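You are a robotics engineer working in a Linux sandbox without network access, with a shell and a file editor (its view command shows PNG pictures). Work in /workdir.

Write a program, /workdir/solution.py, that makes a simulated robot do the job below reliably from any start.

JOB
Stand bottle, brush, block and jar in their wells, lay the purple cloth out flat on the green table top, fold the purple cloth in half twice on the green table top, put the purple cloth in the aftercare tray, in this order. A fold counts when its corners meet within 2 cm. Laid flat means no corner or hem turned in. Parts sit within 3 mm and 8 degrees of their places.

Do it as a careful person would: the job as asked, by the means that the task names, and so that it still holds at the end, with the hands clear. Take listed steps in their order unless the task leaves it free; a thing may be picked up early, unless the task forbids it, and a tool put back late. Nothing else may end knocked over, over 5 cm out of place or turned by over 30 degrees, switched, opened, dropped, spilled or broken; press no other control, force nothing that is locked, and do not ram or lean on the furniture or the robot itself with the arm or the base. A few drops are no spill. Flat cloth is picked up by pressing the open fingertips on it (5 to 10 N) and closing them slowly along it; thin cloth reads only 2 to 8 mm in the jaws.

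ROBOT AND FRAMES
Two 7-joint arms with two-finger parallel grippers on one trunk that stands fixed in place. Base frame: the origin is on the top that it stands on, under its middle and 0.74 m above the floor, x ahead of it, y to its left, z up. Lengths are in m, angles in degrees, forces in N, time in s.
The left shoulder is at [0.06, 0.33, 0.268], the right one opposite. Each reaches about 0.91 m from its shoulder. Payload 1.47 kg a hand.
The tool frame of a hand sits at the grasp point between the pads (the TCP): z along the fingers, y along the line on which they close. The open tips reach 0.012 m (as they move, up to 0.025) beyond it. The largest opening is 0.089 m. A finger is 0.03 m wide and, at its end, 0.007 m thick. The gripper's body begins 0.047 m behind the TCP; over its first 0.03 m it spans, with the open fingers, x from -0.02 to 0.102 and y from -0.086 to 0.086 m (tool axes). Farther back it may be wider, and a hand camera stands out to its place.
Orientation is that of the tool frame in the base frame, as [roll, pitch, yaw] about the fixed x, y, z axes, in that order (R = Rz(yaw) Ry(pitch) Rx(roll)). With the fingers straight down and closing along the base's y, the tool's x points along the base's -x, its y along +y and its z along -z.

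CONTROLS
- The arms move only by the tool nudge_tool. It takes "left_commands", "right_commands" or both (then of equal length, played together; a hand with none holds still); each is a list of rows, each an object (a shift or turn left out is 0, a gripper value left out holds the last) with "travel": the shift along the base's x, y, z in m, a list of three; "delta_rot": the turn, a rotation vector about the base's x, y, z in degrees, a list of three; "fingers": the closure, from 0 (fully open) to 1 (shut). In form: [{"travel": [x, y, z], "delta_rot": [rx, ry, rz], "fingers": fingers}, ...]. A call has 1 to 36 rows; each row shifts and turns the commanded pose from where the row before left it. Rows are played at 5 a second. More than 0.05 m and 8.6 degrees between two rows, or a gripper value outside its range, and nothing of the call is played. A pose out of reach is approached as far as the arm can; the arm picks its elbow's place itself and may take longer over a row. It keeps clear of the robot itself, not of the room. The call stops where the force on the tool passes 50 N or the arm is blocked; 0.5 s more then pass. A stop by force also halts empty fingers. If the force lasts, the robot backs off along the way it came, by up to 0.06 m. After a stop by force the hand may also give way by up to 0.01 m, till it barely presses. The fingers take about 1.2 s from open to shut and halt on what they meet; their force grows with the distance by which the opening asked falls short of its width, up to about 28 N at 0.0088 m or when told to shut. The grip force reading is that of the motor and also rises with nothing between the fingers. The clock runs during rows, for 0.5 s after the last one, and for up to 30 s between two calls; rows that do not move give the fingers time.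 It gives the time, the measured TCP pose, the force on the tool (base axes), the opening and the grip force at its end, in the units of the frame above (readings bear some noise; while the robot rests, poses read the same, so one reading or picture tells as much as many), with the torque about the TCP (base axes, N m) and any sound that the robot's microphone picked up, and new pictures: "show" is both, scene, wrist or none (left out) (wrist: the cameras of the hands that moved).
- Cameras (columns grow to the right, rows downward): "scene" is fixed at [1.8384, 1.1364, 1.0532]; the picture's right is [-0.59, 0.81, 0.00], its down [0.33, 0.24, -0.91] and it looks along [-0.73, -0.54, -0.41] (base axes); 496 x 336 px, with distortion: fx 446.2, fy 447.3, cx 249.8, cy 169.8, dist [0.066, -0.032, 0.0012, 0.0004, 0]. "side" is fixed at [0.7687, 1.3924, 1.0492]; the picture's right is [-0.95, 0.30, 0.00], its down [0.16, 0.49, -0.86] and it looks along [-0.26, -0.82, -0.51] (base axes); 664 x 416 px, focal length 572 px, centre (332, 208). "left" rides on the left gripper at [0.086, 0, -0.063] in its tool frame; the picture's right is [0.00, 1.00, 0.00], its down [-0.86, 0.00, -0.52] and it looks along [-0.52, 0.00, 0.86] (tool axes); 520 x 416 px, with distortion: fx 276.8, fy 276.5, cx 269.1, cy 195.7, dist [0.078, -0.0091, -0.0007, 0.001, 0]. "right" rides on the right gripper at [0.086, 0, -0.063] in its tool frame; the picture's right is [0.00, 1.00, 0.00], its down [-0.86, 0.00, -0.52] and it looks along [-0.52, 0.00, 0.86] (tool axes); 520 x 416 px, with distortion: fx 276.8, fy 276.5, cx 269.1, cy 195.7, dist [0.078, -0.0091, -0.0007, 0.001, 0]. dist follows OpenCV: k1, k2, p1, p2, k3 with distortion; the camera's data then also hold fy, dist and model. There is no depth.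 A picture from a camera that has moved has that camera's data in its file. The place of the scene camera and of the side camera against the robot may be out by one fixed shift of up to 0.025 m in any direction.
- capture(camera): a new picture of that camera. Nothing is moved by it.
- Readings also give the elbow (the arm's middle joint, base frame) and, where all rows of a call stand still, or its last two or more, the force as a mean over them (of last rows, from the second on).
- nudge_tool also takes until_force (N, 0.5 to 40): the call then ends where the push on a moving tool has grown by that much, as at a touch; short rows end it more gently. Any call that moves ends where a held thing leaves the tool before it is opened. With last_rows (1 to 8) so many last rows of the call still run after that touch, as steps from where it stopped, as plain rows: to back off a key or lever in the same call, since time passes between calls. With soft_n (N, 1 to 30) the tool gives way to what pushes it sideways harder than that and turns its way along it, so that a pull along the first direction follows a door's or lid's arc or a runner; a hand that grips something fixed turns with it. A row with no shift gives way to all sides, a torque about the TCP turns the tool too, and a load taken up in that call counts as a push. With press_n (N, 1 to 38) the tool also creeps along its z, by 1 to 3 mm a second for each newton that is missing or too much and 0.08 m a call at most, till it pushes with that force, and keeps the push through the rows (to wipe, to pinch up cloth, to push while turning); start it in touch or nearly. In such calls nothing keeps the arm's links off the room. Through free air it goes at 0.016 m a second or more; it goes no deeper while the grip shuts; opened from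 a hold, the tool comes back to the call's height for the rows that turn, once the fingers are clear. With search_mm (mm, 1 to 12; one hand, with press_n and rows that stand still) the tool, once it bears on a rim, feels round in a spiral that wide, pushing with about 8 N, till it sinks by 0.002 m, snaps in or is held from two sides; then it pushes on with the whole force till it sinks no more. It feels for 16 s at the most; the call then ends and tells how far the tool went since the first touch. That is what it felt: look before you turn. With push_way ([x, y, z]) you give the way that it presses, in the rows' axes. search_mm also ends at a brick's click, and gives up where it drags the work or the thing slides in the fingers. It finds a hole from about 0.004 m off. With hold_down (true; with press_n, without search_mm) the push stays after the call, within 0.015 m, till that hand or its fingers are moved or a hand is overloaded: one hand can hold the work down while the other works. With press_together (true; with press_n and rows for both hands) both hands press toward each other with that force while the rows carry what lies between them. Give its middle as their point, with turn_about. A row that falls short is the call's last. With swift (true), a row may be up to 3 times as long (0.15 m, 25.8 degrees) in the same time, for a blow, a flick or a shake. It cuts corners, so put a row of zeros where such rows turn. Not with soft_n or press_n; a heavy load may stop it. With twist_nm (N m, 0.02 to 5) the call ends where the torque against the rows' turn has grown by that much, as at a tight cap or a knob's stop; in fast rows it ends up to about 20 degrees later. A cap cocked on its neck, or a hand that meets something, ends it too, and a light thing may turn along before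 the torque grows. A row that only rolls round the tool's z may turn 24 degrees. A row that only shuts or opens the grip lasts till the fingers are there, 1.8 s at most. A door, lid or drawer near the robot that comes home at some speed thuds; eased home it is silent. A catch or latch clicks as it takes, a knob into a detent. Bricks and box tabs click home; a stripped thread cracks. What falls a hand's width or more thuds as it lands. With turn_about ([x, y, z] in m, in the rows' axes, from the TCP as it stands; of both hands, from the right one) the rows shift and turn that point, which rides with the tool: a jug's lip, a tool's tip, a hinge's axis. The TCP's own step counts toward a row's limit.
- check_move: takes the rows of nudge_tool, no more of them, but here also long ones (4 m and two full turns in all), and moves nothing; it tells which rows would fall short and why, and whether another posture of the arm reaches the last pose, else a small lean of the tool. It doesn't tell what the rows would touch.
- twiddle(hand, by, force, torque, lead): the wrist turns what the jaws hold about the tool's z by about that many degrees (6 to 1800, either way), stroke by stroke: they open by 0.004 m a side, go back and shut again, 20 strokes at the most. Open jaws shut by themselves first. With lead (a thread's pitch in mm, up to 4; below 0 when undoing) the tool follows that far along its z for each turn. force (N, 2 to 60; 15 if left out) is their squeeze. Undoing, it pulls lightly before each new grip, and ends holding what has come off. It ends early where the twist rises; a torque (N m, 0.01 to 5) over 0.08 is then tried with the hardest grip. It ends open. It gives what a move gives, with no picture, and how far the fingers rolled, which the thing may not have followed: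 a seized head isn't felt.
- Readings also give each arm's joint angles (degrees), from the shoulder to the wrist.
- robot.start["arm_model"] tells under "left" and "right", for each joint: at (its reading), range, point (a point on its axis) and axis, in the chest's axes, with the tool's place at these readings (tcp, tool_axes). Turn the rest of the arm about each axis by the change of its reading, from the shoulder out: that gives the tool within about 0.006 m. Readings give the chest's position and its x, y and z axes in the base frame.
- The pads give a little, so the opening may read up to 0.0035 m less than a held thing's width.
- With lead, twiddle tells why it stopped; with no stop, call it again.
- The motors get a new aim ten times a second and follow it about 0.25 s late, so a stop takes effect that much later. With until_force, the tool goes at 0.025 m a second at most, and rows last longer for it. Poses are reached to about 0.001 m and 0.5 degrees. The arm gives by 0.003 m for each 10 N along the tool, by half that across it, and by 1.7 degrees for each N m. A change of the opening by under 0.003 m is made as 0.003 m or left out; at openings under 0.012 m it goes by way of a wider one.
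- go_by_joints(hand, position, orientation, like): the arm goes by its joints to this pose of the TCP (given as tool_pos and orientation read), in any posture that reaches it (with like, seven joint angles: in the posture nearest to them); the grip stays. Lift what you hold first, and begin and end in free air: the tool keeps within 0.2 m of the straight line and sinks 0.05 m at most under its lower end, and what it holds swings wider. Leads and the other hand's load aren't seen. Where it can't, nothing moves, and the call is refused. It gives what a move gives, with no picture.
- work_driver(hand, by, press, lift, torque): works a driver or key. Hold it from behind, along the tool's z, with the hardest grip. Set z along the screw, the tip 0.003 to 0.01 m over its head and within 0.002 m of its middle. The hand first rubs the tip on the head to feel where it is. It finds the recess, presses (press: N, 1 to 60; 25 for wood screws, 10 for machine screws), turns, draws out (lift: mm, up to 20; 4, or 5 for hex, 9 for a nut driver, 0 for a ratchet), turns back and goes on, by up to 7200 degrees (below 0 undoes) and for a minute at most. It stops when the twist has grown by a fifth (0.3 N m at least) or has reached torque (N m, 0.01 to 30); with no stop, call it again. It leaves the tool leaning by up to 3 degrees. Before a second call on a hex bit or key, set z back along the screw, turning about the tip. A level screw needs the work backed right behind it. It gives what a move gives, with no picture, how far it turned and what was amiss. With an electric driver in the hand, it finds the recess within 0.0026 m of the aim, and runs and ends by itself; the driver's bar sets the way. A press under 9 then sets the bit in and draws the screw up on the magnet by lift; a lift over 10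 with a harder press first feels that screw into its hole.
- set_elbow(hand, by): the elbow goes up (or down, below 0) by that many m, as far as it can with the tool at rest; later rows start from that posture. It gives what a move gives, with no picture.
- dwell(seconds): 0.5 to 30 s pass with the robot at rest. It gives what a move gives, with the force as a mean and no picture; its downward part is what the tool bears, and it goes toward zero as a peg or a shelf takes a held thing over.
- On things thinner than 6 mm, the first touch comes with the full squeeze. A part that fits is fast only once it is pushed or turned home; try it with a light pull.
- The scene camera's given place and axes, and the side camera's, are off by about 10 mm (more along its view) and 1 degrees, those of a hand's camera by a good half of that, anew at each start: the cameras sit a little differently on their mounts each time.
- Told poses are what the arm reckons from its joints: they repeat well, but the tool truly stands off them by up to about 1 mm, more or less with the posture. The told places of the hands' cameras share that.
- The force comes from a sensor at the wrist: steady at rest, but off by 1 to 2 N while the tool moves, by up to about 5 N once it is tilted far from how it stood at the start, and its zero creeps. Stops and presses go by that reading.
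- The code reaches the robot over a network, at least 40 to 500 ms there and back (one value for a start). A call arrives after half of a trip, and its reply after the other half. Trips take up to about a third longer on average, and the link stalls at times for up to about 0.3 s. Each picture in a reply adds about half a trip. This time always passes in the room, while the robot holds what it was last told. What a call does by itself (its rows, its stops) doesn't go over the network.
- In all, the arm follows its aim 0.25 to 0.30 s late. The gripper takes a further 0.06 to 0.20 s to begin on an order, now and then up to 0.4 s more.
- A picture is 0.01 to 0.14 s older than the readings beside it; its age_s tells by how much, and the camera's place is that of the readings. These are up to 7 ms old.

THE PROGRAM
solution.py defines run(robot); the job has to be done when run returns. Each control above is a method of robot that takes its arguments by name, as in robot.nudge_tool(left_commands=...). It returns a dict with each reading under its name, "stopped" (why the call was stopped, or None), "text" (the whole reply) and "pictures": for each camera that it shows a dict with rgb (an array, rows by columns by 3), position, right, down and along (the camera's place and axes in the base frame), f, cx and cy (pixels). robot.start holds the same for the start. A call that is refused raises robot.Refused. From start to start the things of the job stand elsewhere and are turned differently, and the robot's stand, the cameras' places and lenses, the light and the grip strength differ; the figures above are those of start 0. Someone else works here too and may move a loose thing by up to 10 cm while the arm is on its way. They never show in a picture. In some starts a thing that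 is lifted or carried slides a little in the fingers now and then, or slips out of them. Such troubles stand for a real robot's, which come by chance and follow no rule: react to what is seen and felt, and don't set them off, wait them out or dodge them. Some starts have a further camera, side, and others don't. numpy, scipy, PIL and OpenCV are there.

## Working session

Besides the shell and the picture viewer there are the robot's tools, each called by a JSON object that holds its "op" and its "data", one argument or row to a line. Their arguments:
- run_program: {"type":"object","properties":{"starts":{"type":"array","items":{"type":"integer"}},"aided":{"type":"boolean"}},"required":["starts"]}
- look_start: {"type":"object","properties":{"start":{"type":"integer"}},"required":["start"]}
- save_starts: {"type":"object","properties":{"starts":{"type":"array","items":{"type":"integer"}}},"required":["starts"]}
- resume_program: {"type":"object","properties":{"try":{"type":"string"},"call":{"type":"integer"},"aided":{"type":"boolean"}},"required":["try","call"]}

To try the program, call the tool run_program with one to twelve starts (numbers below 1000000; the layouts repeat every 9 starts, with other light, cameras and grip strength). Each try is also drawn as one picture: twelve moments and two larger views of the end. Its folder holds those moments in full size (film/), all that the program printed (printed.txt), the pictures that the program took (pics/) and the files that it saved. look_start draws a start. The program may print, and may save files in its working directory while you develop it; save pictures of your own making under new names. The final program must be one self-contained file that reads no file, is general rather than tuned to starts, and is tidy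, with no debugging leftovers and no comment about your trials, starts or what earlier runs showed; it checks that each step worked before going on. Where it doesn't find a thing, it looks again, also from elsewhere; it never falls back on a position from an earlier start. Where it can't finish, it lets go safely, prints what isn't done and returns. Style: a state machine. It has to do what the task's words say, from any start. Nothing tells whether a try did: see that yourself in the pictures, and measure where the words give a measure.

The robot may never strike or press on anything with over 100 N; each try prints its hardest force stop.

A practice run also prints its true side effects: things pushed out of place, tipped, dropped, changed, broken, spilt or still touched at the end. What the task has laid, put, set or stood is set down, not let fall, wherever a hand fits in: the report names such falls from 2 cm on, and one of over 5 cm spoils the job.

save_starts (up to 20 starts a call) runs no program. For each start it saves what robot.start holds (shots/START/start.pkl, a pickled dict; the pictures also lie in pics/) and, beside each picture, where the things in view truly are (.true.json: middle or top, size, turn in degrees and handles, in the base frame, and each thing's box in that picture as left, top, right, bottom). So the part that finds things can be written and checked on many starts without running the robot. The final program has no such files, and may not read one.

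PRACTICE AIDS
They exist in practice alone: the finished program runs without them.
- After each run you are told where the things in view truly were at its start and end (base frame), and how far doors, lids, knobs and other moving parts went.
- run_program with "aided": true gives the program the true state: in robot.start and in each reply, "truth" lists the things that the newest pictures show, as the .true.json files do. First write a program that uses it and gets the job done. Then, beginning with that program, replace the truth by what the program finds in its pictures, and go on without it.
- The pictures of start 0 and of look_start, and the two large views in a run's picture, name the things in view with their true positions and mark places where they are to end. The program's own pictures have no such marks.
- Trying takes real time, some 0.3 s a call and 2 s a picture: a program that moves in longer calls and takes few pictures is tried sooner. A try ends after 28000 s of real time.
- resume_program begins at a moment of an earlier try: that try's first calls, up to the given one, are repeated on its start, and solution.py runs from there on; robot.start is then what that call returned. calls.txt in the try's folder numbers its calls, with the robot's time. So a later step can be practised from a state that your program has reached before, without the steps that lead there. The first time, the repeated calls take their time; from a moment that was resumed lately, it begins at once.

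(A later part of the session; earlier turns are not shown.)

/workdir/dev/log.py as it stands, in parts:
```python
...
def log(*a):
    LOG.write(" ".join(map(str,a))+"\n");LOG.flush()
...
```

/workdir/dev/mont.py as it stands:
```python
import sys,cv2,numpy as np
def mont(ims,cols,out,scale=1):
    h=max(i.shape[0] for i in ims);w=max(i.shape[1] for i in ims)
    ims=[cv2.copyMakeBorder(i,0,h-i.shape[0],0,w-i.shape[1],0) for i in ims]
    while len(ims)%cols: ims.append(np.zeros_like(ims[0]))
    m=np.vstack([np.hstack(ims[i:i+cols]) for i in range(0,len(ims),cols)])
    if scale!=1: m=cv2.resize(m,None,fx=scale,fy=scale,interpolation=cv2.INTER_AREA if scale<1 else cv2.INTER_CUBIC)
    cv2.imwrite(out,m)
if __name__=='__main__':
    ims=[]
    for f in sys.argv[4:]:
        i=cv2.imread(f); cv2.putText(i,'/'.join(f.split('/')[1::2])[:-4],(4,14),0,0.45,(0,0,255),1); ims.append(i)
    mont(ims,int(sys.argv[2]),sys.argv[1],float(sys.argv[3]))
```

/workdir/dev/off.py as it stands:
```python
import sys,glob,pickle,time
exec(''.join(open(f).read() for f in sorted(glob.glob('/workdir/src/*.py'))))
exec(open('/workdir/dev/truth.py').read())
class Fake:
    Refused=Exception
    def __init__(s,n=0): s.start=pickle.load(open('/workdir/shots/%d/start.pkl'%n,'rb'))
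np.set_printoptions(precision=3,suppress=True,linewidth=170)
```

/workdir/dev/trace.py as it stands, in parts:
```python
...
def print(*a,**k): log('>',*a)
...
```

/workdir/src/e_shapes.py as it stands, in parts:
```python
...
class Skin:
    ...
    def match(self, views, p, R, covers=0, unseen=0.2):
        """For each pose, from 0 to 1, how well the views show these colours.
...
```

```bash
cd /workdir && cat src/l_scene.py; grep -E "sits|STATE" runs/071_start44/log.txt | head -40 | cut -c1-120; grep -h "sits" runs/07*/log.txt runs/062*/log.txt | wc -l
```

```text
# ---------------------------------------------------------------- what stands where

class Scene:
    """Where the trays and the parts were last seen."""

    def __init__(self):
        self.tray = self.board = None
        self.edge = TABLE_X[1]
        self.loose = {}
        self.seated = set()

    def parts(self):
        return {**self.loose, **{part: part.seat(self.tray) for part in self.seated}}

    def obstacles(self, but=None):
        boxes = (Tray.boxes(self.tray) if self.tray else []) + ([Box(self.board, WoodenTray.size)] if self.board else [])
        return boxes + [part.box(pose) for part, pose in self.parts().items() if part is not but]

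    def clear_of_parts(self, views, but=None, also=()):
        bodies = [pose.apply(part.corners) for part, pose in self.parts().items() if part is not but]
        return [view.without(bodies + list(also)) for view in views]

    def update_tray(self, views, also=()):
        """Refit the aftercare tray, or find it anew; say whether it was seen."""
        fit = fit_outline(self.clear_of_parts(views, also=also), Tray, self.tray, reaches=(10, 6, 3, 2))
        if not (fit.support > 0.6 and fit.count > 50):
            pose, match = Tray.search(views)
            fit = match > 0.5 and fit_outline(views, Tray, pose, reaches=(12, 8, 5, 3, 2))
            if not (fit and fit.support > 0.6 and fit.count > 120):
                return False
        self.tray = fit.pose
        return True

    def update_board(self, views):
        pose, match = WoodenTray.search(views)
        fit = match > 0.7 and fit_outline(views, WoodenTray, pose, reaches=(10, 6, 3, 2))
        if fit and fit.support > 0.75 and fit.count > 80:
            self.board = fit.pose

    def update_edge(self, views):
        fit = fit_outline(views, TableEdge, Pose(np.array([self.edge, -0.13, 0]), np.eye(3)),
                          (0.01, 0, 0, 0, 0, 0), (16, 8, 4, 2))
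        print('edge', fit.support, fit.count, fit.pose.p[0])
        if fit.support > 0.7 and fit.count > 25:
            self.edge = fit.pose.p[0]

    def sits_in_well(self, views, part):
        """Whether the views show the part standing on the floor of its well."""
        seat, proud = part.seat(self.tray), Tray.insert_top
        fit = fit_outline(views, Portion(part, low=(-1, -1, proud)), seat, (0.002, 0.002, 0.003, 0, 0, 2), (4, 3, 2))
        match = part.skin.above(proud).match(views, seat.p[None], seat.R[None], unseen=0.5)[0]
        print('sits', part.name, round(fit.support, 2), round(match, 2), (fit.pose.p - seat.p).round(4))
        return match > 0.45 and fit.support > 0.4 and (np.abs(fit.pose.p - seat.p) < (0.005, 0.005, 0.011)).all()

    def find_part(self, views, part):
        """Look for a loose part on the table, then in and on the tray; note and return its pose."""
        others = [pose.apply(other.corners) for other, pose in self.parts().items() if other is not part]
        views = [view.without(others + [self.board.apply(WoodenTray.body)]) for view in views]

        def over(low, high):
            return lambda p: (np.abs(self.tray.local(p)[:, :2] - ((low + high) / 2, 0)) < ((high - low) / 2, 0.095)).all(1)

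        for floor, within in ((0.0, lambda p: over_table(p) & ~over(-0.128, 0.128)(p)),
                              (Tray.floor, over(-0.06, 0.128)), (Tray.insert_top, over(-0.128, -0.06))):
            pose = part.search(views, floor, within)
            if pose:
                self.loose[part] = pose
                return pose
        return None

    def update_wells(self, views):
        self.seated = {part for part in PARTS if self.sits_in_well(views, part)}
        self.loose = {}

    def find_parts(self, views):
        """Find the loose parts, those of unique colour first; return the ones not seen."""
        self.loose = {}
        bottle, brush, block, jar = PARTS
        return [part for part in (bottle, block, jar, brush)
                if part not in self.seated and not self.find_part(views, part)]

    def well_in_view(self, view, part, held):
        """The part's seat, by the edges round its well, where the camera's errors are the held part's."""
        middle = np.array([Tray.wells_x, part.well_y, Tray.insert_top])
        views = self.clear_of_parts([view], also=[held.apply(part.corners)])
        near = Portion(Tray, middle - (0.04, 0.05, 0.01), middle + (0.04, 0.05, 0.002))
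        fit = fit_outline(views, near, self.tray, (0.001, 0.001, 0, 0, 0, 0), (3, 2))
        print('well', round(fit.support, 2), fit.count, fit.pose.p - self.tray.p)
        return part.seat(fit.pose if fit.support > 0.6 else self.tray)


def pose_in_hand(view, part, expected):
    """The held part's pose in the tool frame, free to have slid or turned between the pads."""
    level = hand_axes(bearing(view.tool.R[:, 1]) - 90)
    fits = [fit_outline([view.between_fingers()], part, view.tool @ expected,
                        (0.003, 0.0005, 0.006, 0, 4, 0), reaches, level)
            for reaches in ((6, 4, 2), (30, 20, 12, 7, 4, 2))]
    print('in hand', [round(fit.support, 2) for fit in fits])
    return view.tool.inverse() @ (fits[1] if fits[1].support > fits[0].support + 0.1 else fits[0]).pose


def foot_in_view(view, part, expected):
    """The held part's pose, shifted sideways till its foot lies on the picture's edges."""
    fit = fit_outline([view.between_fingers()], Portion(part, high=(1, 1, 0.02)), expected,
                      (0.0015, 0.0015, 0, 0, 0, 0), (6, 4, 2))
    print('foot', round(fit.support, 2), fit.count, fit.pose.p - expected.p)
    return fit.pose if fit.support > 0.6 else expected


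STATE SURVEY 0.0 n 0
> sits bottle 0.17 0.11 [0.     0.0009 0.0009]
> sits brush 0.4 0.5 [-0.0006  0.0008 -0.001 ]
> sits block 0.04 0.17 [ 0.0001 -0.0006 -0.0005]
> sits jar 0.49 0.17 [-0.0017  0.0031  0.0014]
STATE FIND_PARTS 21.3 n 14
> sits bottle 0.59 0.16 [ 0.0003 -0.0001 -0.0005]
> sits brush 0.5 0.52 [ 0.0023 -0.0005  0.0011]
> sits block 0.26 0.15 [-0.0029 -0.0007  0.0031]
> sits jar 0.52 0.16 [-0.0006  0.0019  0.0032]
STATE REACH_PART 28.4 n 18
STATE GRIP_PART 69.0 n 24
STATE CARRY_PART 77.1 n 28
STATE SEAT_PART 82.6 n 30
STATE CHECK_PART 90.1 n 35
> sits bottle 1.0 0.54 [ 0.0001 -0.0001  0.0029]
STATE REACH_PART 90.1 n 36
STATE GRIP_PART 97.4 n 40
STATE CARRY_PART 105.6 n 44
STATE SEAT_PART 110.1 n 46
STATE CHECK_PART 117.5 n 51
> sits block 0.9 0.93 [0.001  0.0023 0.0022]
STATE REACH_PART 117.5 n 52
STATE GRIP_PART 132.1 n 60
STATE CARRY_PART 139.9 n 64
STATE SEAT_PART 145.5 n 66
STATE CHECK_PART 152.7 n 71
> sits jar 0.98 0.9 [ 0.0003 -0.0001  0.0001]
STATE FIND_PARTS 152.7 n 72
> sits bottle 0.97 0.82 [0.002  0.0009 0.0029]
> sits brush 0.45 0.52 [ 0.001   0.0001 -0.0015]
> sits block 0.64 0.69 [ 0.0003  0.0021 -0.0007]
> sits jar 0.75 0.93 [-0.0007  0.0014  0.0046]
STATE FIND_CLOTH 156.2 n 74
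STATE MAKE_ROOM 167.0 n 81
STATE DRAW_CLOTH 185.3 n 90
STATE FIND_CLOTH 205.6 n 98
STATE LAY_FLAT 212.5 n 101
STATE FIND_CLOTH 245.1 n 113
STATE PULL_BACK 253.6 n 118
214
```

```bash
cd /workdir && cat src/e_shapes.py src/f_things.py
```

```text
# ---------------------------------------------------------------- finding a known shape

@dataclass(frozen=True, eq=False)
class Skin:
    """Points on a thing's surface, their normals, and the colours that each may show."""
    points: np.ndarray
    normals: np.ndarray
    colours: np.ndarray

    @staticmethod
    def of(*patches):
        return Skin(np.vstack([points for points, _, _ in patches]),
                    np.vstack([np.broadcast_to(normal, points.shape) for points, normal, _ in patches]),
                    np.concatenate([np.full(len(points), colours) for points, _, colours in patches]))

    def above(self, z):
        keep = self.points[:, 2] > z
        return Skin(self.points[keep], self.normals[keep], self.colours[keep])

    def match(self, views, p, R, covers=0, unseen=0.2):
        """For each pose, from 0 to 1, how well the views show these colours.

        Pixels of the colours in `covers` may lie over the thing and say nothing about it;
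        a colour none of whose points is in sight counts as `unseen`.
        """
        points = self.points @ R.transpose(0, 2, 1) + p[:, None]
        normals = self.normals @ R.transpose(0, 2, 1)
        seen = hits = 0.0
        for view in views:
            labels = view.label_at(view.project(points))
            facing = np.sum(normals * unit(view.pose.p - points), -1)
            weight = np.clip(facing - 0.15, 0, 1) * (labels & (HIDDEN | covers) == 0)
            seen, hits = seen + weight, hits + weight * (labels & self.colours > 0)
        groups = self.colours[:, None] == np.unique(self.colours)
        shares = (hits @ groups + 0.5 * unseen) / (seen @ groups + 0.5)
        return np.exp(np.log(shares).mean(1))

    def search(self, views, p, R, reach, **how):
        """The best pose on the table near the given ones, and its match."""
        if not len(p):
            return None, 0.0
        rng = np.random.default_rng(0)
        for keep, scale in ((60, 1.0), (30, 0.5), (15, 0.25), (8, 0.12), (8, 0.06)):
            best = np.argsort(-self.match(views, p, R, **how))[:keep].repeat(12)
            spread = scale * rng.normal(size=(len(best), 3)) * (np.arange(len(best)) % 12 > 0)[:, None]
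            p = p[best] + reach * spread * (1, 1, 0)
            R = Rotation.from_rotvec(0.2 * spread * UP).as_matrix() @ R[best]
        matches = self.match(views, p, R, **how)
        return Pose(p[matches.argmax()], R[matches.argmax()]), float(matches.max())


def over_table(points):
    x, y = points[..., 0], points[..., 1]
    return (TABLE_X[0] < x) & (x < TABLE_X[1] + 0.01) & (TABLE_Y[0] < y) & (y < TABLE_Y[1])


def blobs(views, colours, z, count=4, within=over_table):
    """Where the largest patches of these colours lie, were they at height z."""
    spots = []
    for view in views:
        mask = cv2.morphologyEx((view.labels & colours > 0).astype(np.uint8), cv2.MORPH_OPEN, np.ones((3, 3)))
        _, _, stats, centres = cv2.connectedComponentsWithStats(mask)
        if len(centres) > 1:
            points = view.on_plane(centres[1:][np.argsort(-stats[1:, cv2.CC_STAT_AREA])], z)
            spots += list(points[within(points)][:count])
    return np.reshape(spots, (-1, 3))


def poses_around(spots, anchor, rest, step):
    """Poses, turned in steps from the axes `rest`, that put the thing's `anchor` on each spot."""
    R = np.array([turn(UP, yaw) @ rest for yaw in range(0, 360, step)])
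    return (spots[:, None] - R @ anchor).reshape(-1, 3), np.tile(R, (len(spots), 1, 1))


def rim_of(view, pose, vertices):
    """The vertices of a convex body that make its outline in the view, in order."""
    if view.pose.local(pose.apply(vertices))[:, 2].min() < 0.01:
        return vertices[:0]
    pixels = view.project(pose.apply(vertices)).astype(np.float32)
    return vertices[cv2.convexHull(pixels, returnPoints=False)[:, 0]]


def loop_samples(view, pose, loop):
    """Points a few pixels apart on a closed loop, with their pixels and the outward normals."""
    ring = np.vstack([loop, loop[:1]])
    drawn = view.project(pose.apply(ring))
    lengths = np.r_[0, np.cumsum(np.linalg.norm(np.diff(drawn, axis=0), axis=1))]
    along = np.linspace(0, lengths[-1], int(np.clip(lengths[-1] / 3, 12, 200)), endpoint=False) + 1
    points, ahead = (np.stack([np.interp(at, lengths, axis) for axis in ring.T], 1)
                     for at in (along, along + 0.2))
    pixels = view.project(pose.apply(points))
    tangents = unit(view.project(pose.apply(ahead)) - pixels)
    winding = np.sign(cv2.contourArea(drawn.astype(np.float32), oriented=True))
    return points, pixels, winding * tangents[:, ::-1] * (1, -1)


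def find_edges(view, pixels, normals, reach, contrast):
    """The offset of the clearest edge along each normal, and its strength.

    `contrast` is the change of colour from outside to inside; None takes any change, and one
    that sums to zero takes a change of tint whatever the shading.
    """
    steps = np.arange(-reach - 1, reach + 1.1, 0.5)
    lines = (pixels[:, None] + steps[:, None] * normals[:, None]).astype(np.float32)
    profile = cv2.remap(view.smooth, lines[..., 0], lines[..., 1], cv2.INTER_LINEAR,
                        borderMode=cv2.BORDER_REPLICATE)
    if contrast is not None and sum(contrast) == 0:
        profile = 2 * profile / (profile.mean(2, keepdims=True) + 5)
    else:
        profile = profile / (profile.mean((1, 2), keepdims=True) + 15)
    change = profile[:, :-2] - profile[:, 2:]
    slope = np.linalg.norm(change, axis=-1) if contrast is None else change @ unit(np.array(contrast))
    peak = (slope[:, 1:-1] >= slope[:, :-2]) & (slope[:, 1:-1] > slope[:, 2:])
    best = (slope[:, 1:-1] * peak * np.exp(-0.5 * (steps[2:-2] / reach) ** 2)).argmax(1)
    row = np.arange(len(best))
    before, top, after = (slope[row, best + k] for k in range(3))
    offsets = steps[2:-2][best] + 0.25 * (before - after) / np.minimum(before - 2 * top + after, -1e-9)
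    return offsets, top * peak[row, best]


@dataclass(frozen=True, eq=False)
class Fit:
    """A fitted pose, the share of its outline that the pictures bear out, and the points seen."""
    pose: Pose
    support: float
    count: int


ON_TABLE = (0.01, 0.01, 0.0, 0.0, 0.0, 8.0)
MOUNT_PLAY = np.array([0.004, 0.004, 0.007, 0.5, 0.5, 0.5])


def fit_outline(views, thing, pose, play=ON_TABLE, reaches=(5, 3, 2), axes=np.eye(3), calibrate=False):
    """Move the thing till its outline lies on the pictures' edges.

    `play` is how far it may shift and turn in `axes`.  With `calibrate`, the camera's place on
    its mount is found too, from the fingers' outline and views from several sides.
    """
    play, camera = np.array(play), views[0].camera
    frame = Pose(pose.p, axes)
    inner = frame.inverse() @ pose

    def placed(x):
        if calibrate:
            camera.mount = x[6:] * MOUNT_PLAY
        return frame.nudged(x[:6] * play) @ inner

    def misses(x):
        now = placed(x)
        return np.concatenate([np.sum((view.project((fixed or now).apply(points)) - edge) * normals, 1)
                               for view, fixed, points, edge, normals in pairs])

    def residuals(x):
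        gaps = misses(x) * weights / (0.3 * reach)
        return np.r_[np.sign(gaps) * np.sqrt(np.log1p(gaps ** 2)), 0.7 * x]

    x = np.r_[np.zeros(6), camera.mount / MOUNT_PLAY] if calibrate else np.zeros(6)
    for reach in reaches:
        pairs, weights = [], np.zeros(0)
        for view in views:
            lines = [(None, *line) for line in thing.outline(view, placed(x))]
            lines += [(view.tool, *line) for line in finger_outline(view)] if calibrate else []
            for fixed, points, pixels, normals, contrast in lines:
                offsets, strength = find_edges(view, pixels, normals, reach, contrast)
                pairs.append((view, fixed, points, pixels + offsets[:, None] * normals, normals))
                weights = np.r_[weights, np.clip(strength / 0.05, 0, 1)]
        if len(weights) < 10:
            return Fit(pose, 0.0, 0)
        x = optimize.least_squares(residuals, x, max_nfev=15, xtol=1e-3, ftol=1e-4).x
    borne = (np.abs(misses(x)) < 1.2) & (weights > 0.5)
    return Fit(placed(x), float(borne.mean()), len(borne))


def calibrate_on(views, thing):
    """Find the thing and the camera's place on its mount together, from several first guesses."""
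    camera = views[0].camera
    best = (0.8, None, camera.mount)
    for guess in np.vstack([block_points((0,), (0,), (0, 0.012, -0.012)),
                            block_points((-0.006, 0.006), (-0.006, 0.006), (-0.006, 0.006))]):
        camera.mount = np.r_[guess, 0, 0, 0]
        pose, match = thing.search(views)
        if match > 0.6:
            fit = fit_outline(views, thing, pose, reaches=(24, 16, 10, 6, 4, 3, 2), calibrate=True)
            best = max(best, (fit.support, fit.pose, camera.mount), key=lambda entry: entry[0])
        if best[0] > 0.92:
            break
    _, pose, camera.mount = best
    return pose


def finger_outline(view):
    """Samples on the straight edges of the open fingers, as visible_samples gives them."""
    edges = np.array([[(15, 3.5, -0.35), (15, 7, -0.35)], [(8, 0.7, 0), (-10, 0.7, 0)],
                      [(-15, 0.63, -6), (-15, 0.63, -25)], [(15, 8.2, -3), (15, 8.2, -11)]]) / 1000
    samples = []
    for side in (-1, 1):
        ends = (edges + (0, view.opening / 2, tip_reach(view.opening))) * (1, side, 1)
        middle = view.project(view.tool.apply(ends.mean((0, 1))))
        for start, end in ends:
            points = np.linspace(start, end, 6)
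            pixels = view.project(view.tool.apply(points))
            normal = unit(pixels[-1] - pixels[0])[::-1] * (1, -1)
            normal *= np.sign(normal @ (pixels[0] - middle))
            samples.append((points, pixels, np.tile(normal, (6, 1)), (-1, -1, -1)))
    return samples


def visible_samples(view, pose, loop, contrast, covers=0, outside=(), inside=()):
    """The loop's samples, less those under the fingers or the colours `covers`.

    Only samples that appear outside, or inside, the other loops given are kept.
    """
    if len(loop) < 3:
        return []
    points, pixels, normals = loop_samples(view, pose, loop)
    keep = np.ones(len(points), bool)
    for offset in (-3, 0, 3):
        keep &= view.label_at(pixels + offset * normals) & (HIDDEN | covers) == 0
    for others, side in ((outside, -1), (inside, 1)):
        for other in filter(len, others):
            drawn = view.project(pose.apply(other)).astype(np.float32)
            keep &= side * np.array([cv2.pointPolygonTest(drawn, tuple(p), True) for p in pixels]) > 0.8
    return [(points[keep], pixels[keep], normals[keep], contrast)] if keep.any() else []


# ---------------------------------------------------------------- the things of the job

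def rectangle(half_x, half_y, z):
    return block_points((-half_x, half_x), (-half_y, half_y), (z,))


def frame_points(half_x, half_y, z):
    """Points along the sides of a level rectangle."""
    xs, ys = np.linspace(-half_x, half_x, 7), np.linspace(-half_y, half_y, 5)
    return np.vstack([block_points(xs, (-half_y, half_y), (z,)), block_points((-half_x, half_x), ys, (z,))])


def circle(radius, z, count):
    return np.array([radius * heading(angle) + z * UP for angle in np.arange(count) * 360 / count])


class WoodenTray:
    size = (0.33, 0.2, 0.018)
    floor = 0.006
    body = np.vstack([rectangle(0.1647, 0.1, 0), rectangle(0.1652, 0.1005, 0.0163)])
    skin = Skin.of((frame_points(0.155, 0.09, 0.012), UP, WOOD), (frame_points(0.08, 0.04, floor), UP, WOOD),
                   (frame_points(0.178, 0.113, floor), UP, TABLE))

    @classmethod
    def outline(cls, view, pose):
        return visible_samples(view, pose, rim_of(view, pose, cls.body), (1, 0, -1), PURPLE)

    @classmethod
    def search(cls, views):
        around = block_points((-0.04, 0, 0.04), (-0.04, 0, 0.04), (0,))
        spots = (blobs(views, WOOD, cls.floor, 1)[:, None] + around).reshape(-1, 3)
        return cls.skin.search(views, *poses_around(spots, cls.floor * UP, np.eye(3), 15), 0.02, covers=PURPLE)


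class Tray:
    """The aftercare tray; its x axis points from the wells to the cloth's compartment."""
    size = (0.258, 0.194, 0.028)
    floor, insert_top = 0.004, 0.0258
    wells_x, compartment_x = -0.092, 0.032
    body = np.vstack([rectangle(0.1255, 0.0935, 0), rectangle(0.1272, 0.0952, 0.003),
                      rectangle(0.1292, 0.0971, 0.0253), rectangle(0.128, 0.0959, 0.028)])
    skin = Skin.of((block_points((-0.119, -0.065), np.linspace(-0.085, 0.085, 9), (insert_top,)), UP, DARK),
                   (frame_points(0.075, 0.08, 0.016) + (0.04, 0, 0), UP, PALE),
                   (frame_points(0.14, 0.108, 0.014), UP, TABLE))

    @classmethod
    def outline(cls, view, pose):
        """The tray against the table, the dark insert against the tray, and the wells' mouths."""
        eye, (back, front), half = pose.local(view.pose.p), (cls.wells_x - 0.032, cls.wells_x + 0.032), 0.092
        rear, left, right = np.where([eye[0] < back, eye[1] > half, eye[1] < -half], 0.0272, cls.insert_top)
        foot = cls.floor if eye[0] > front else cls.insert_top
        insert = np.array([(back, -half, rear), (back, half, rear), (back, half, left), (front, half, left),
                           (front, half, foot), (front, -half, foot), (front, -half, right), (back, -half, right)])
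        covers = PURPLE | PINK | TEAL | GOLD | WOOD
        samples = (visible_samples(view, pose, rim_of(view, pose, cls.body), (1, -1, 0), covers)
                   + visible_samples(view, pose, insert, (-1, -1, -1), covers,
                                     inside=[rim_of(view, pose, rectangle(0.127, 0.095, 0.0272))]))
        for part in PARTS:
            mouth, bottom = (rim_of(view, pose, part.well + (cls.wells_x, part.well_y, z))
                             for z in (cls.insert_top, cls.floor))
            samples += visible_samples(view, pose, mouth, (1, 1, 1), covers, inside=[bottom])
            samples += visible_samples(view, pose, mouth, (-1, -1, -1), covers, outside=[bottom])
        return samples

    @classmethod
    def boxes(cls, pose):
        """The insert and the compartment's three outer walls."""
        walls = [((-0.0945, 0), (0.069, 0.194)), ((0.1265, 0), (0.005, 0.194)),
                 ((0, -0.0945), (0.258, 0.005)), ((0, 0.0945), (0.258, 0.005))]
        return [Box(pose @ Pose(at_height(at, 0), np.eye(3)), (*size, cls.size[2])) for at, size in walls]

    @classmethod
    def search(cls, views):
        anchor = np.array([cls.wells_x, 0, cls.insert_top])
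        spots = blobs(views, DARK, cls.insert_top, 2)
        return cls.skin.search(views, *poses_around(spots, anchor, np.eye(3), 10), 0.015, covers=PURPLE)


class Part:
    """A part; its frame has the origin in the middle of its foot and z along its axis.

    It is told by its `mark`, a colour and the height at which that is seen.  The fingertips
    grip it from `grip_from` upward.  `well` is the outline of its well.
    """

    def __init__(self, name, size, skin, well, mark, well_y, grip_from):
        self.name, self.size, self.skin, self.well = name, size, skin, well
        self.mark, self.well_y, self.grip_from = mark, well_y, grip_from
        x, y, z = size
        self.corners = block_points((-x / 2, 0, x / 2), (-y / 2, 0, y / 2), np.linspace(0, z, 4))

    def seat(self, tray):
        return tray @ Pose(np.array([Tray.wells_x, self.well_y, Tray.floor]), np.eye(3))

    def search(self, views, floor=0.0, within=over_table):
        """The best fit, standing or lying on the floor at that height, if any is convincing."""
        colours, along = self.mark
        around = block_points((-0.01, 0, 0.01), (-0.01, 0, 0.01), (0,))
        rests = [(np.eye(3), along, 0.0), (turn((1, 0, 0), 90), self.size[1] / 2, 0.1)]
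        rests += [] if self.round else [(turn((0, 1, 0), 90), self.size[0] / 2, 0.1)]
        best = (0.0, None)
        for rest, height, doubt in rests:
            spots = (blobs(views, colours, floor + height, 6, within)[:, None] + around).reshape(-1, 3)
            step = 360 if self.round and not doubt else 15
            pose, match = self.skin.search(views, *poses_around(spots, along * UP, rest, step), 0.006, unseen=0.45)
            fit = match > 0.35 and fit_outline(views, self, pose, reaches=(6, 4, 3, 2))
            if fit and fit.count > 25 and fit.support > 0.5 and match + fit.support - doubt > max(best[0], 1.15):
                best = (match + fit.support - doubt, fit.pose)
        return best[1]


class RoundPart(Part):
    """A turned part, from convex `pieces` of (z, radius) and `bands` of (z, z, slope, colours), in mm."""
    round = True

    def __init__(self, name, pieces, bands, top, well_radius, **rest):
        self.bodies = [np.vstack([circle(r / 1000, z / 1000, 40) for z, r in piece]) for piece in pieces]
        profile = np.vstack(pieces) / 1000
        height, radius = profile.max(0)
        patches = [(circle(0.6 * profile[-1, 1], height, 8), UP, top)]
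        patches += [(circle(np.interp(z / 1000, *profile.T), z / 1000, 10), circle(1, slope, 10), colours)
                    for *ends, slope, colours in bands for z in ends]
        super().__init__(name, (2 * radius, 2 * radius, height), Skin.of(*patches),
                         circle(well_radius / 1000, 0, 40), **rest)

    def box(self, pose):
        return Box(pose, self.size, self.size[0] / 2)

    def outline(self, view, pose):
        rims = [rim_of(view, pose, body) for body in self.bodies]
        return [line for k, rim in enumerate(rims)
                for line in visible_samples(view, pose, rim, None, outside=rims[:k] + rims[k + 1:])]


class Block(Part):
    """The buffing block: pink all round, but for its two broad grey faces."""
    round = False

    def __init__(self, name, **rest):
        xs, ys, zs = (-0.01, 0, 0.01), (-0.004, 0.004), (0.01, 0.03, 0.05)
        ends = [(block_points(xs, ys, (z,)), side * UP, PINK) for z, side in ((0.06, 1), (0, -1))]
        sides = [(block_points((0.015 * side,), ys, zs), (side, 0, 0), PINK) for side in (-1, 1)]
        faces = [(block_points(xs, (0.008 * side,), zs), (0, side, 0), GREY) for side in (-1, 1)]
        super().__init__(name, (0.03, 0.016, 0.06), Skin.of(*ends, *sides, *faces),
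                         rectangle(0.016, 0.009, 0), **rest)

    def box(self, pose):
        return Box(pose, self.size)

    def outline(self, view, pose):
        eye, xs, zs = pose.local(view.pose.p), (-0.0148, 0.0148), (0.0005, 0.0582)
        body = block_points(xs, (-0.008, 0.008), zs)
        pink = [rim_of(view, pose, body[body[:, axis] == end]) for axis, ends in ((0, xs), (2, zs))
                for end, side in zip(ends, (-1, 1)) if side * (eye[axis] - end) > 0.02]
        lines = visible_samples(view, pose, rim_of(view, pose, body), None, outside=pink)
        return lines + [line for k, rim in enumerate(pink) for line in
                        visible_samples(view, pose, rim, (1, -1, 0), outside=pink[:k] + pink[k + 1:])]


@dataclass(frozen=True, eq=False)
class Portion:
    """A thing of which only the outline inside a box, in its own frame, is to count."""
    thing: object
    low: tuple = (-1, -1, -1)
    high: tuple = (1, 1, 1)

    def outline(self, view, pose):
        return [(points[kept], pixels[kept], normals[kept], contrast)
                for points, pixels, normals, contrast in self.thing.outline(view, pose)
                for kept in [((points > self.low) & (points < self.high)).all(1)] if kept.any()]


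PARTS = (
    RoundPart("bottle", [[(0, 14), (2, 15), (55, 15), (61, 9)], [(61, 8.8), (79, 8.8)]],
              [(4, 12, 0, TEAL), (26, 44, 0, GREY), (54, 58, 0.7, TEAL), (66, 75, 0, GREY)], GREY, 16.1,
              mark=(TEAL, 0.05), well_y=-0.0677, grip_from=0.031),
    RoundPart("brush", [[(0, 8.5), (2, 9.4), (38, 9.9), (52, 9.2)], [(52, 9), (68, 10.8), (76, 8)]],
              [(6, 36, 0, WOOD), (60, 70, 0, GREY)], GREY, 10.8,
              mark=(WOOD, 0.03), well_y=-0.0252, grip_from=0.036),
    Block("block", mark=(PINK, 0.055), well_y=0.012, grip_from=0.031),
    RoundPart("jar", [[(0, 20), (30, 20.4), (42, 20.4)]],
              [(8, 22, 0, GREY | TABLE), (34, 39, 0.3, GOLD | WOOD)], GOLD | WOOD | PALE, 21.2,
              mark=(GOLD | WOOD, 0.04), well_y=0.0615, grip_from=0.0275),
)
```

```bash
cd /workdir && cat dev/data.py | head -60; cat > dev/t_w1.py <<'E'
# all 'sits' lines with truth: is the part really in its well?
import glob,re,collections,numpy as np
rows=collections.defaultdict(list)
for f in glob.glob('/workdir/runs/0[4-7]*/log.txt'):
    st='';done=set();held=None
    for l in open(f):
        if l.startswith('STATE'): st=l.split()[1]
        m=re.match(r'> sits (\w+) (\S+) (\S+) \[(.*)\]',l)
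        if m:
            p=m[1];s,c=float(m[2]),float(m[3])
            if st=='CHECK_PART': done.add(p)
            rows[p,st=='CHECK_PART',p in done].append((s,c,f.split('/')[3]))
for k in sorted(rows):
    a=np.array([r[:2] for r in rows[k]])
    print(k,len(a),'support',np.percentile(a[:,0],[0,10,50,90,100]).round(2),'match',np.percentile(a[:,1],[0,10,50,90,100]).round(2))
E
python3 dev/t_w1.py
```

```text
exec(open('/workdir/dev/off.py').read())
sys.path.insert(0,'/workdir/dev')
from mont import mont
def load(f,cams):
    v=pickle.load(open(f,'rb'));h=v['cam'];r=v['last']
    tool=Pose(np.array(r[h+'_tool_pos'],float),Rotation.from_euler('xyz',r[h+'_orientation'],degrees=True).as_matrix())
    cams.setdefault(h,None)
    if cams[h] is None: cams[h]=Camera(v['pic'],tool)
    w=View(v['pic'],cams[h],tool,r[h+'_grip_width']);w.truth=v['truth'];w.hand=h;w.tag=v['tag'];w.n=v['n'];w.file=f
    return w
def views_of(run,cams=None,skip=0,only=None):
    cams={} if cams is None else cams
    F=[f for f in sorted(glob.glob('/workdir/runs/%s/v*.pkl'%run)) if f.endswith(('left.pkl','right.pkl'))][skip:]
    return [load(f,cams) for f in F if only is None or int(f.split('/v')[-1].split('_')[0]) in only]
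def labim(v):
    C={TABLE:(0,110,0),PALE:(230,230,230),DARK:(70,70,70),PURPLE:(200,0,160),PINK:(180,130,255),WOOD:(30,100,170),GOLD:(0,230,255),TEAL:(200,200,0),BLUE:(255,80,0),HIDDEN:(0,0,0)}
    im=np.zeros(v.rgb.shape,np.uint8)
    for k,c in C.items(): im[v.labels==k]=c
    return im
def bgr(v): return np.ascontiguousarray(v.rgb[...,::-1])
def draw(v,thing,pose,im=None,col=(0,0,255),S=1):
    if im is None: im=cv2.resize(bgr(v),None,fx=S,fy=S,interpolation=cv2.INTER_CUBIC)
    for pts,px,n,c in thing.outline(v,pose):
        for p in px: cv2.circle(im,tuple(((p+0.5)*S-0.5).round().astype(int)),0 if S<3 else 1,col,-1)
    return im
def perr(pose,truth,per=360): return np.r_[(pose.p-truth.p)[:2]*1000,wrap(bearing(pose.R[:,0])-bearing(truth.R[:,0]),per)].round(1)
def calibrated(run,only=None,hand='right'):
    cams={}
    V=views_of(run,cams,only=only and set(only)|set(range(0,14)))
    S=[v for v in V if v.hand==hand and v.tag=='SURVEY'][:2]
    thing=Tray if hand=='right' else WoodenTray
    pose,m=thing.search(S);fit=fit_outline(S,thing,pose,reaches=(24,16,10,6,4,3,2),calibrate=True)
    return {v.n:v for v in V},fit
def draw_borne(v,thing,pose,im,S=2,reach=3):
    for pts,px,n,c in thing.outline(v,pose):
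        off,st=find_edges(v,px,n,reach,c)
        for p,o,s in zip(px,off,st):
            col=(0,200,0) if abs(o)<1.2 and s>0.025 else (0,0,255) if s>0.025 else (255,0,0)
            cv2.circle(im,tuple(((p+0.5)*S-0.5).round().astype(int)),1,col,-1)
    return im
def big(v,S=2): return cv2.resize(bgr(v),None,fx=S,fy=S,interpolation=cv2.INTER_CUBIC)
def draw_patch(v,c,S=2,z=0.002):
    im=big(v,S)
    for p in v.project(c.outline+z*UP)[::2]: cv2.circle(im,tuple(((p+0.5)*S-0.5).round().astype(int)),1,(0,0,255),-1)
    for p in v.project(c.corners+z*UP): cv2.circle(im,tuple(((p+0.5)*S-0.5).round().astype(int)),6,(0,255,255),1)
    return im
def job_at(run,n=None,hand='right'):
    """A Job whose rig stands as at capture n of the run, with the true trays."""
    F=sorted(glob.glob('/workdir/runs/%s/v*.pkl'%run))
    f=F[-1] if n is None else [f for f in F if int(f.split('/v')[-1].split('_')[0])==n][0]
    d=pickle.load(open(f,'rb'));j=Job(Fake(0));j.rig.reading=d['last'];j.rig.aim={h:j.rig.pose(h) for h in HANDS}
    for g in F[:F.index(f)+1]:
        T=pickle.load(open(g,'rb'))['truth'] or []
        j.scene.tray=tr_pose(T,'aftercare tray') or j.scene.tray
        for t in T:
            if 'tray' in t['name'] and t['name']!='aftercare tray' and 'centre' in t: j.scene.board=tr_pose(T,t['name'])
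    j.scene.seated=set(PARTS);j.scene.edge=0.544
    j.view=load(f,{});j.cloth=Patch.seen_in(j.view)
    return j
('block', False, False) 74 support [0.02 0.03 0.11 0.73 1.  ] match [0.08 0.09 0.15 0.69 0.92]
('block', False, True) 269 support [0.04 0.2  0.83 1.   1.  ] match [0.08 0.36 0.91 0.94 0.96]
('block', True, True) 41 support [0.75 0.76 0.8  0.94 0.98] match [0.8  0.87 0.89 0.92 0.93]
('bottle', False, False) 69 support [0.15 0.23 0.31 0.66 1.  ] match [0.05 0.05 0.09 0.35 0.85]
('bottle', False, True) 274 support [0.   0.   0.93 0.98 1.  ] match [0.44 0.62 0.74 0.82 0.88]
('bottle', True, True) 43 support [0.86 0.89 0.93 0.98 1.  ] match [0.54 0.83 0.88 0.91 0.95]
('brush', False, False) 70 support [0.   0.   0.4  0.6  0.95] match [0.14 0.19 0.26 0.55 0.92]
('brush', False, True) 273 support [0.   0.   0.93 0.98 1.  ] match [0.15 0.17 0.84 0.9  0.92]
('brush', True, True) 40 support [0.73 0.79 0.84 0.89 0.9 ] match [0.83 0.84 0.85 0.91 0.91]
('jar', False, False) 170 support [0.2  0.31 0.5  0.78 1.  ] match [0.05 0.06 0.09 0.18 0.95]
('jar', False, True) 173 support [0.54 0.8  0.9  1.   1.  ] match [0.69 0.85 0.92 0.97 0.98]
('jar', True, True) 34 support [0.95 0.96 0.98 0.98 1.  ] match [0.64 0.73 0.88 0.92 0.95]
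```

```bash
cd /workdir && cat > dev/t_w1.py <<'E'
import glob,re,collections,numpy as np,sys
rows=collections.defaultdict(list)
for f in glob.glob('/workdir/runs/*/log.txt'):
    run=int(f.split('/')[3][:3])
    if run<int(sys.argv[1]): continue
    txt=open(f).read()
    if 'STATE CHECK_PART' not in txt or 'STATE SURVEY 0.0' not in txt: continue
    st='';done=set()
    for l in txt.split('\n'):
        if l.startswith('STATE'): st=l.split()[1]
        m=re.match(r'> sits (\w+) (\S+) (\S+) \[(.*)\]',l)
        if m:
            p=m[1];s,c=float(m[2]),float(m[3])
            if st=='CHECK_PART': done.add(p)
            rows[p in done,st,p].append((s,c,s+c))
for k in sorted(rows):
    a=np.array(rows[k]);i=np.argsort(a[:,2])[::1 if k[0] else -1][:4]
    print(k,len(a),a[i,:2].tolist())
E
python3 dev/t_w1.py 40
```

```text
(False, 'FIND_PARTS', 'block') 20 [[1.0, 0.92], [0.94, 0.92], [0.83, 0.91], [0.31, 0.15]]
(False, 'FIND_PARTS', 'bottle') 15 [[0.59, 0.16], [0.38, 0.08], [0.36, 0.06], [0.36, 0.05]]
(False, 'FIND_PARTS', 'brush') 16 [[0.5, 0.52], [0.45, 0.52], [0.51, 0.19], [0.48, 0.21]]
(False, 'FIND_PARTS', 'jar') 116 [[0.91, 0.9], [0.79, 0.09], [0.64, 0.1], [0.65, 0.09]]
(False, 'SURVEY', 'block') 32 [[0.22, 0.15], [0.22, 0.14], [0.14, 0.2], [0.19, 0.14]]
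(False, 'SURVEY', 'bottle') 32 [[0.31, 0.27], [0.47, 0.11], [0.48, 0.09], [0.33, 0.18]]
(False, 'SURVEY', 'brush') 32 [[0.57, 0.37], [0.53, 0.4], [0.4, 0.5], [0.48, 0.39]]
(False, 'SURVEY', 'jar') 32 [[0.89, 0.18], [0.82, 0.2], [0.9, 0.1], [0.85, 0.13]]
(True, 'CHECK_PART', 'block') 41 [[0.75, 0.87], [0.84, 0.8], [0.75, 0.89], [0.77, 0.87]]
(True, 'CHECK_PART', 'bottle') 43 [[1.0, 0.54], [0.9, 0.83], [0.88, 0.85], [0.89, 0.85]]
(True, 'CHECK_PART', 'brush') 40 [[0.73, 0.84], [0.77, 0.85], [0.8, 0.85], [0.82, 0.84]]
(True, 'CHECK_PART', 'jar') 34 [[0.98, 0.64], [0.98, 0.65], [0.98, 0.67], [0.96, 0.72]]
(True, 'FIND_PARTS', 'block') 269 [[0.04, 0.1], [0.04, 0.1], [0.05, 0.1], [0.05, 0.1]]
(True, 'FIND_PARTS', 'bottle') 274 [[0.0, 0.57], [0.0, 0.63], [0.0, 0.69], [0.0, 0.69]]
(True, 'FIND_PARTS', 'brush') 273 [[0.0, 0.15], [0.0, 0.15], [0.0, 0.15], [0.0, 0.15]]
(True, 'FIND_PARTS', 'jar') 173 [[0.58, 0.85], [0.54, 0.89], [0.56, 0.88], [0.57, 0.87]]
```

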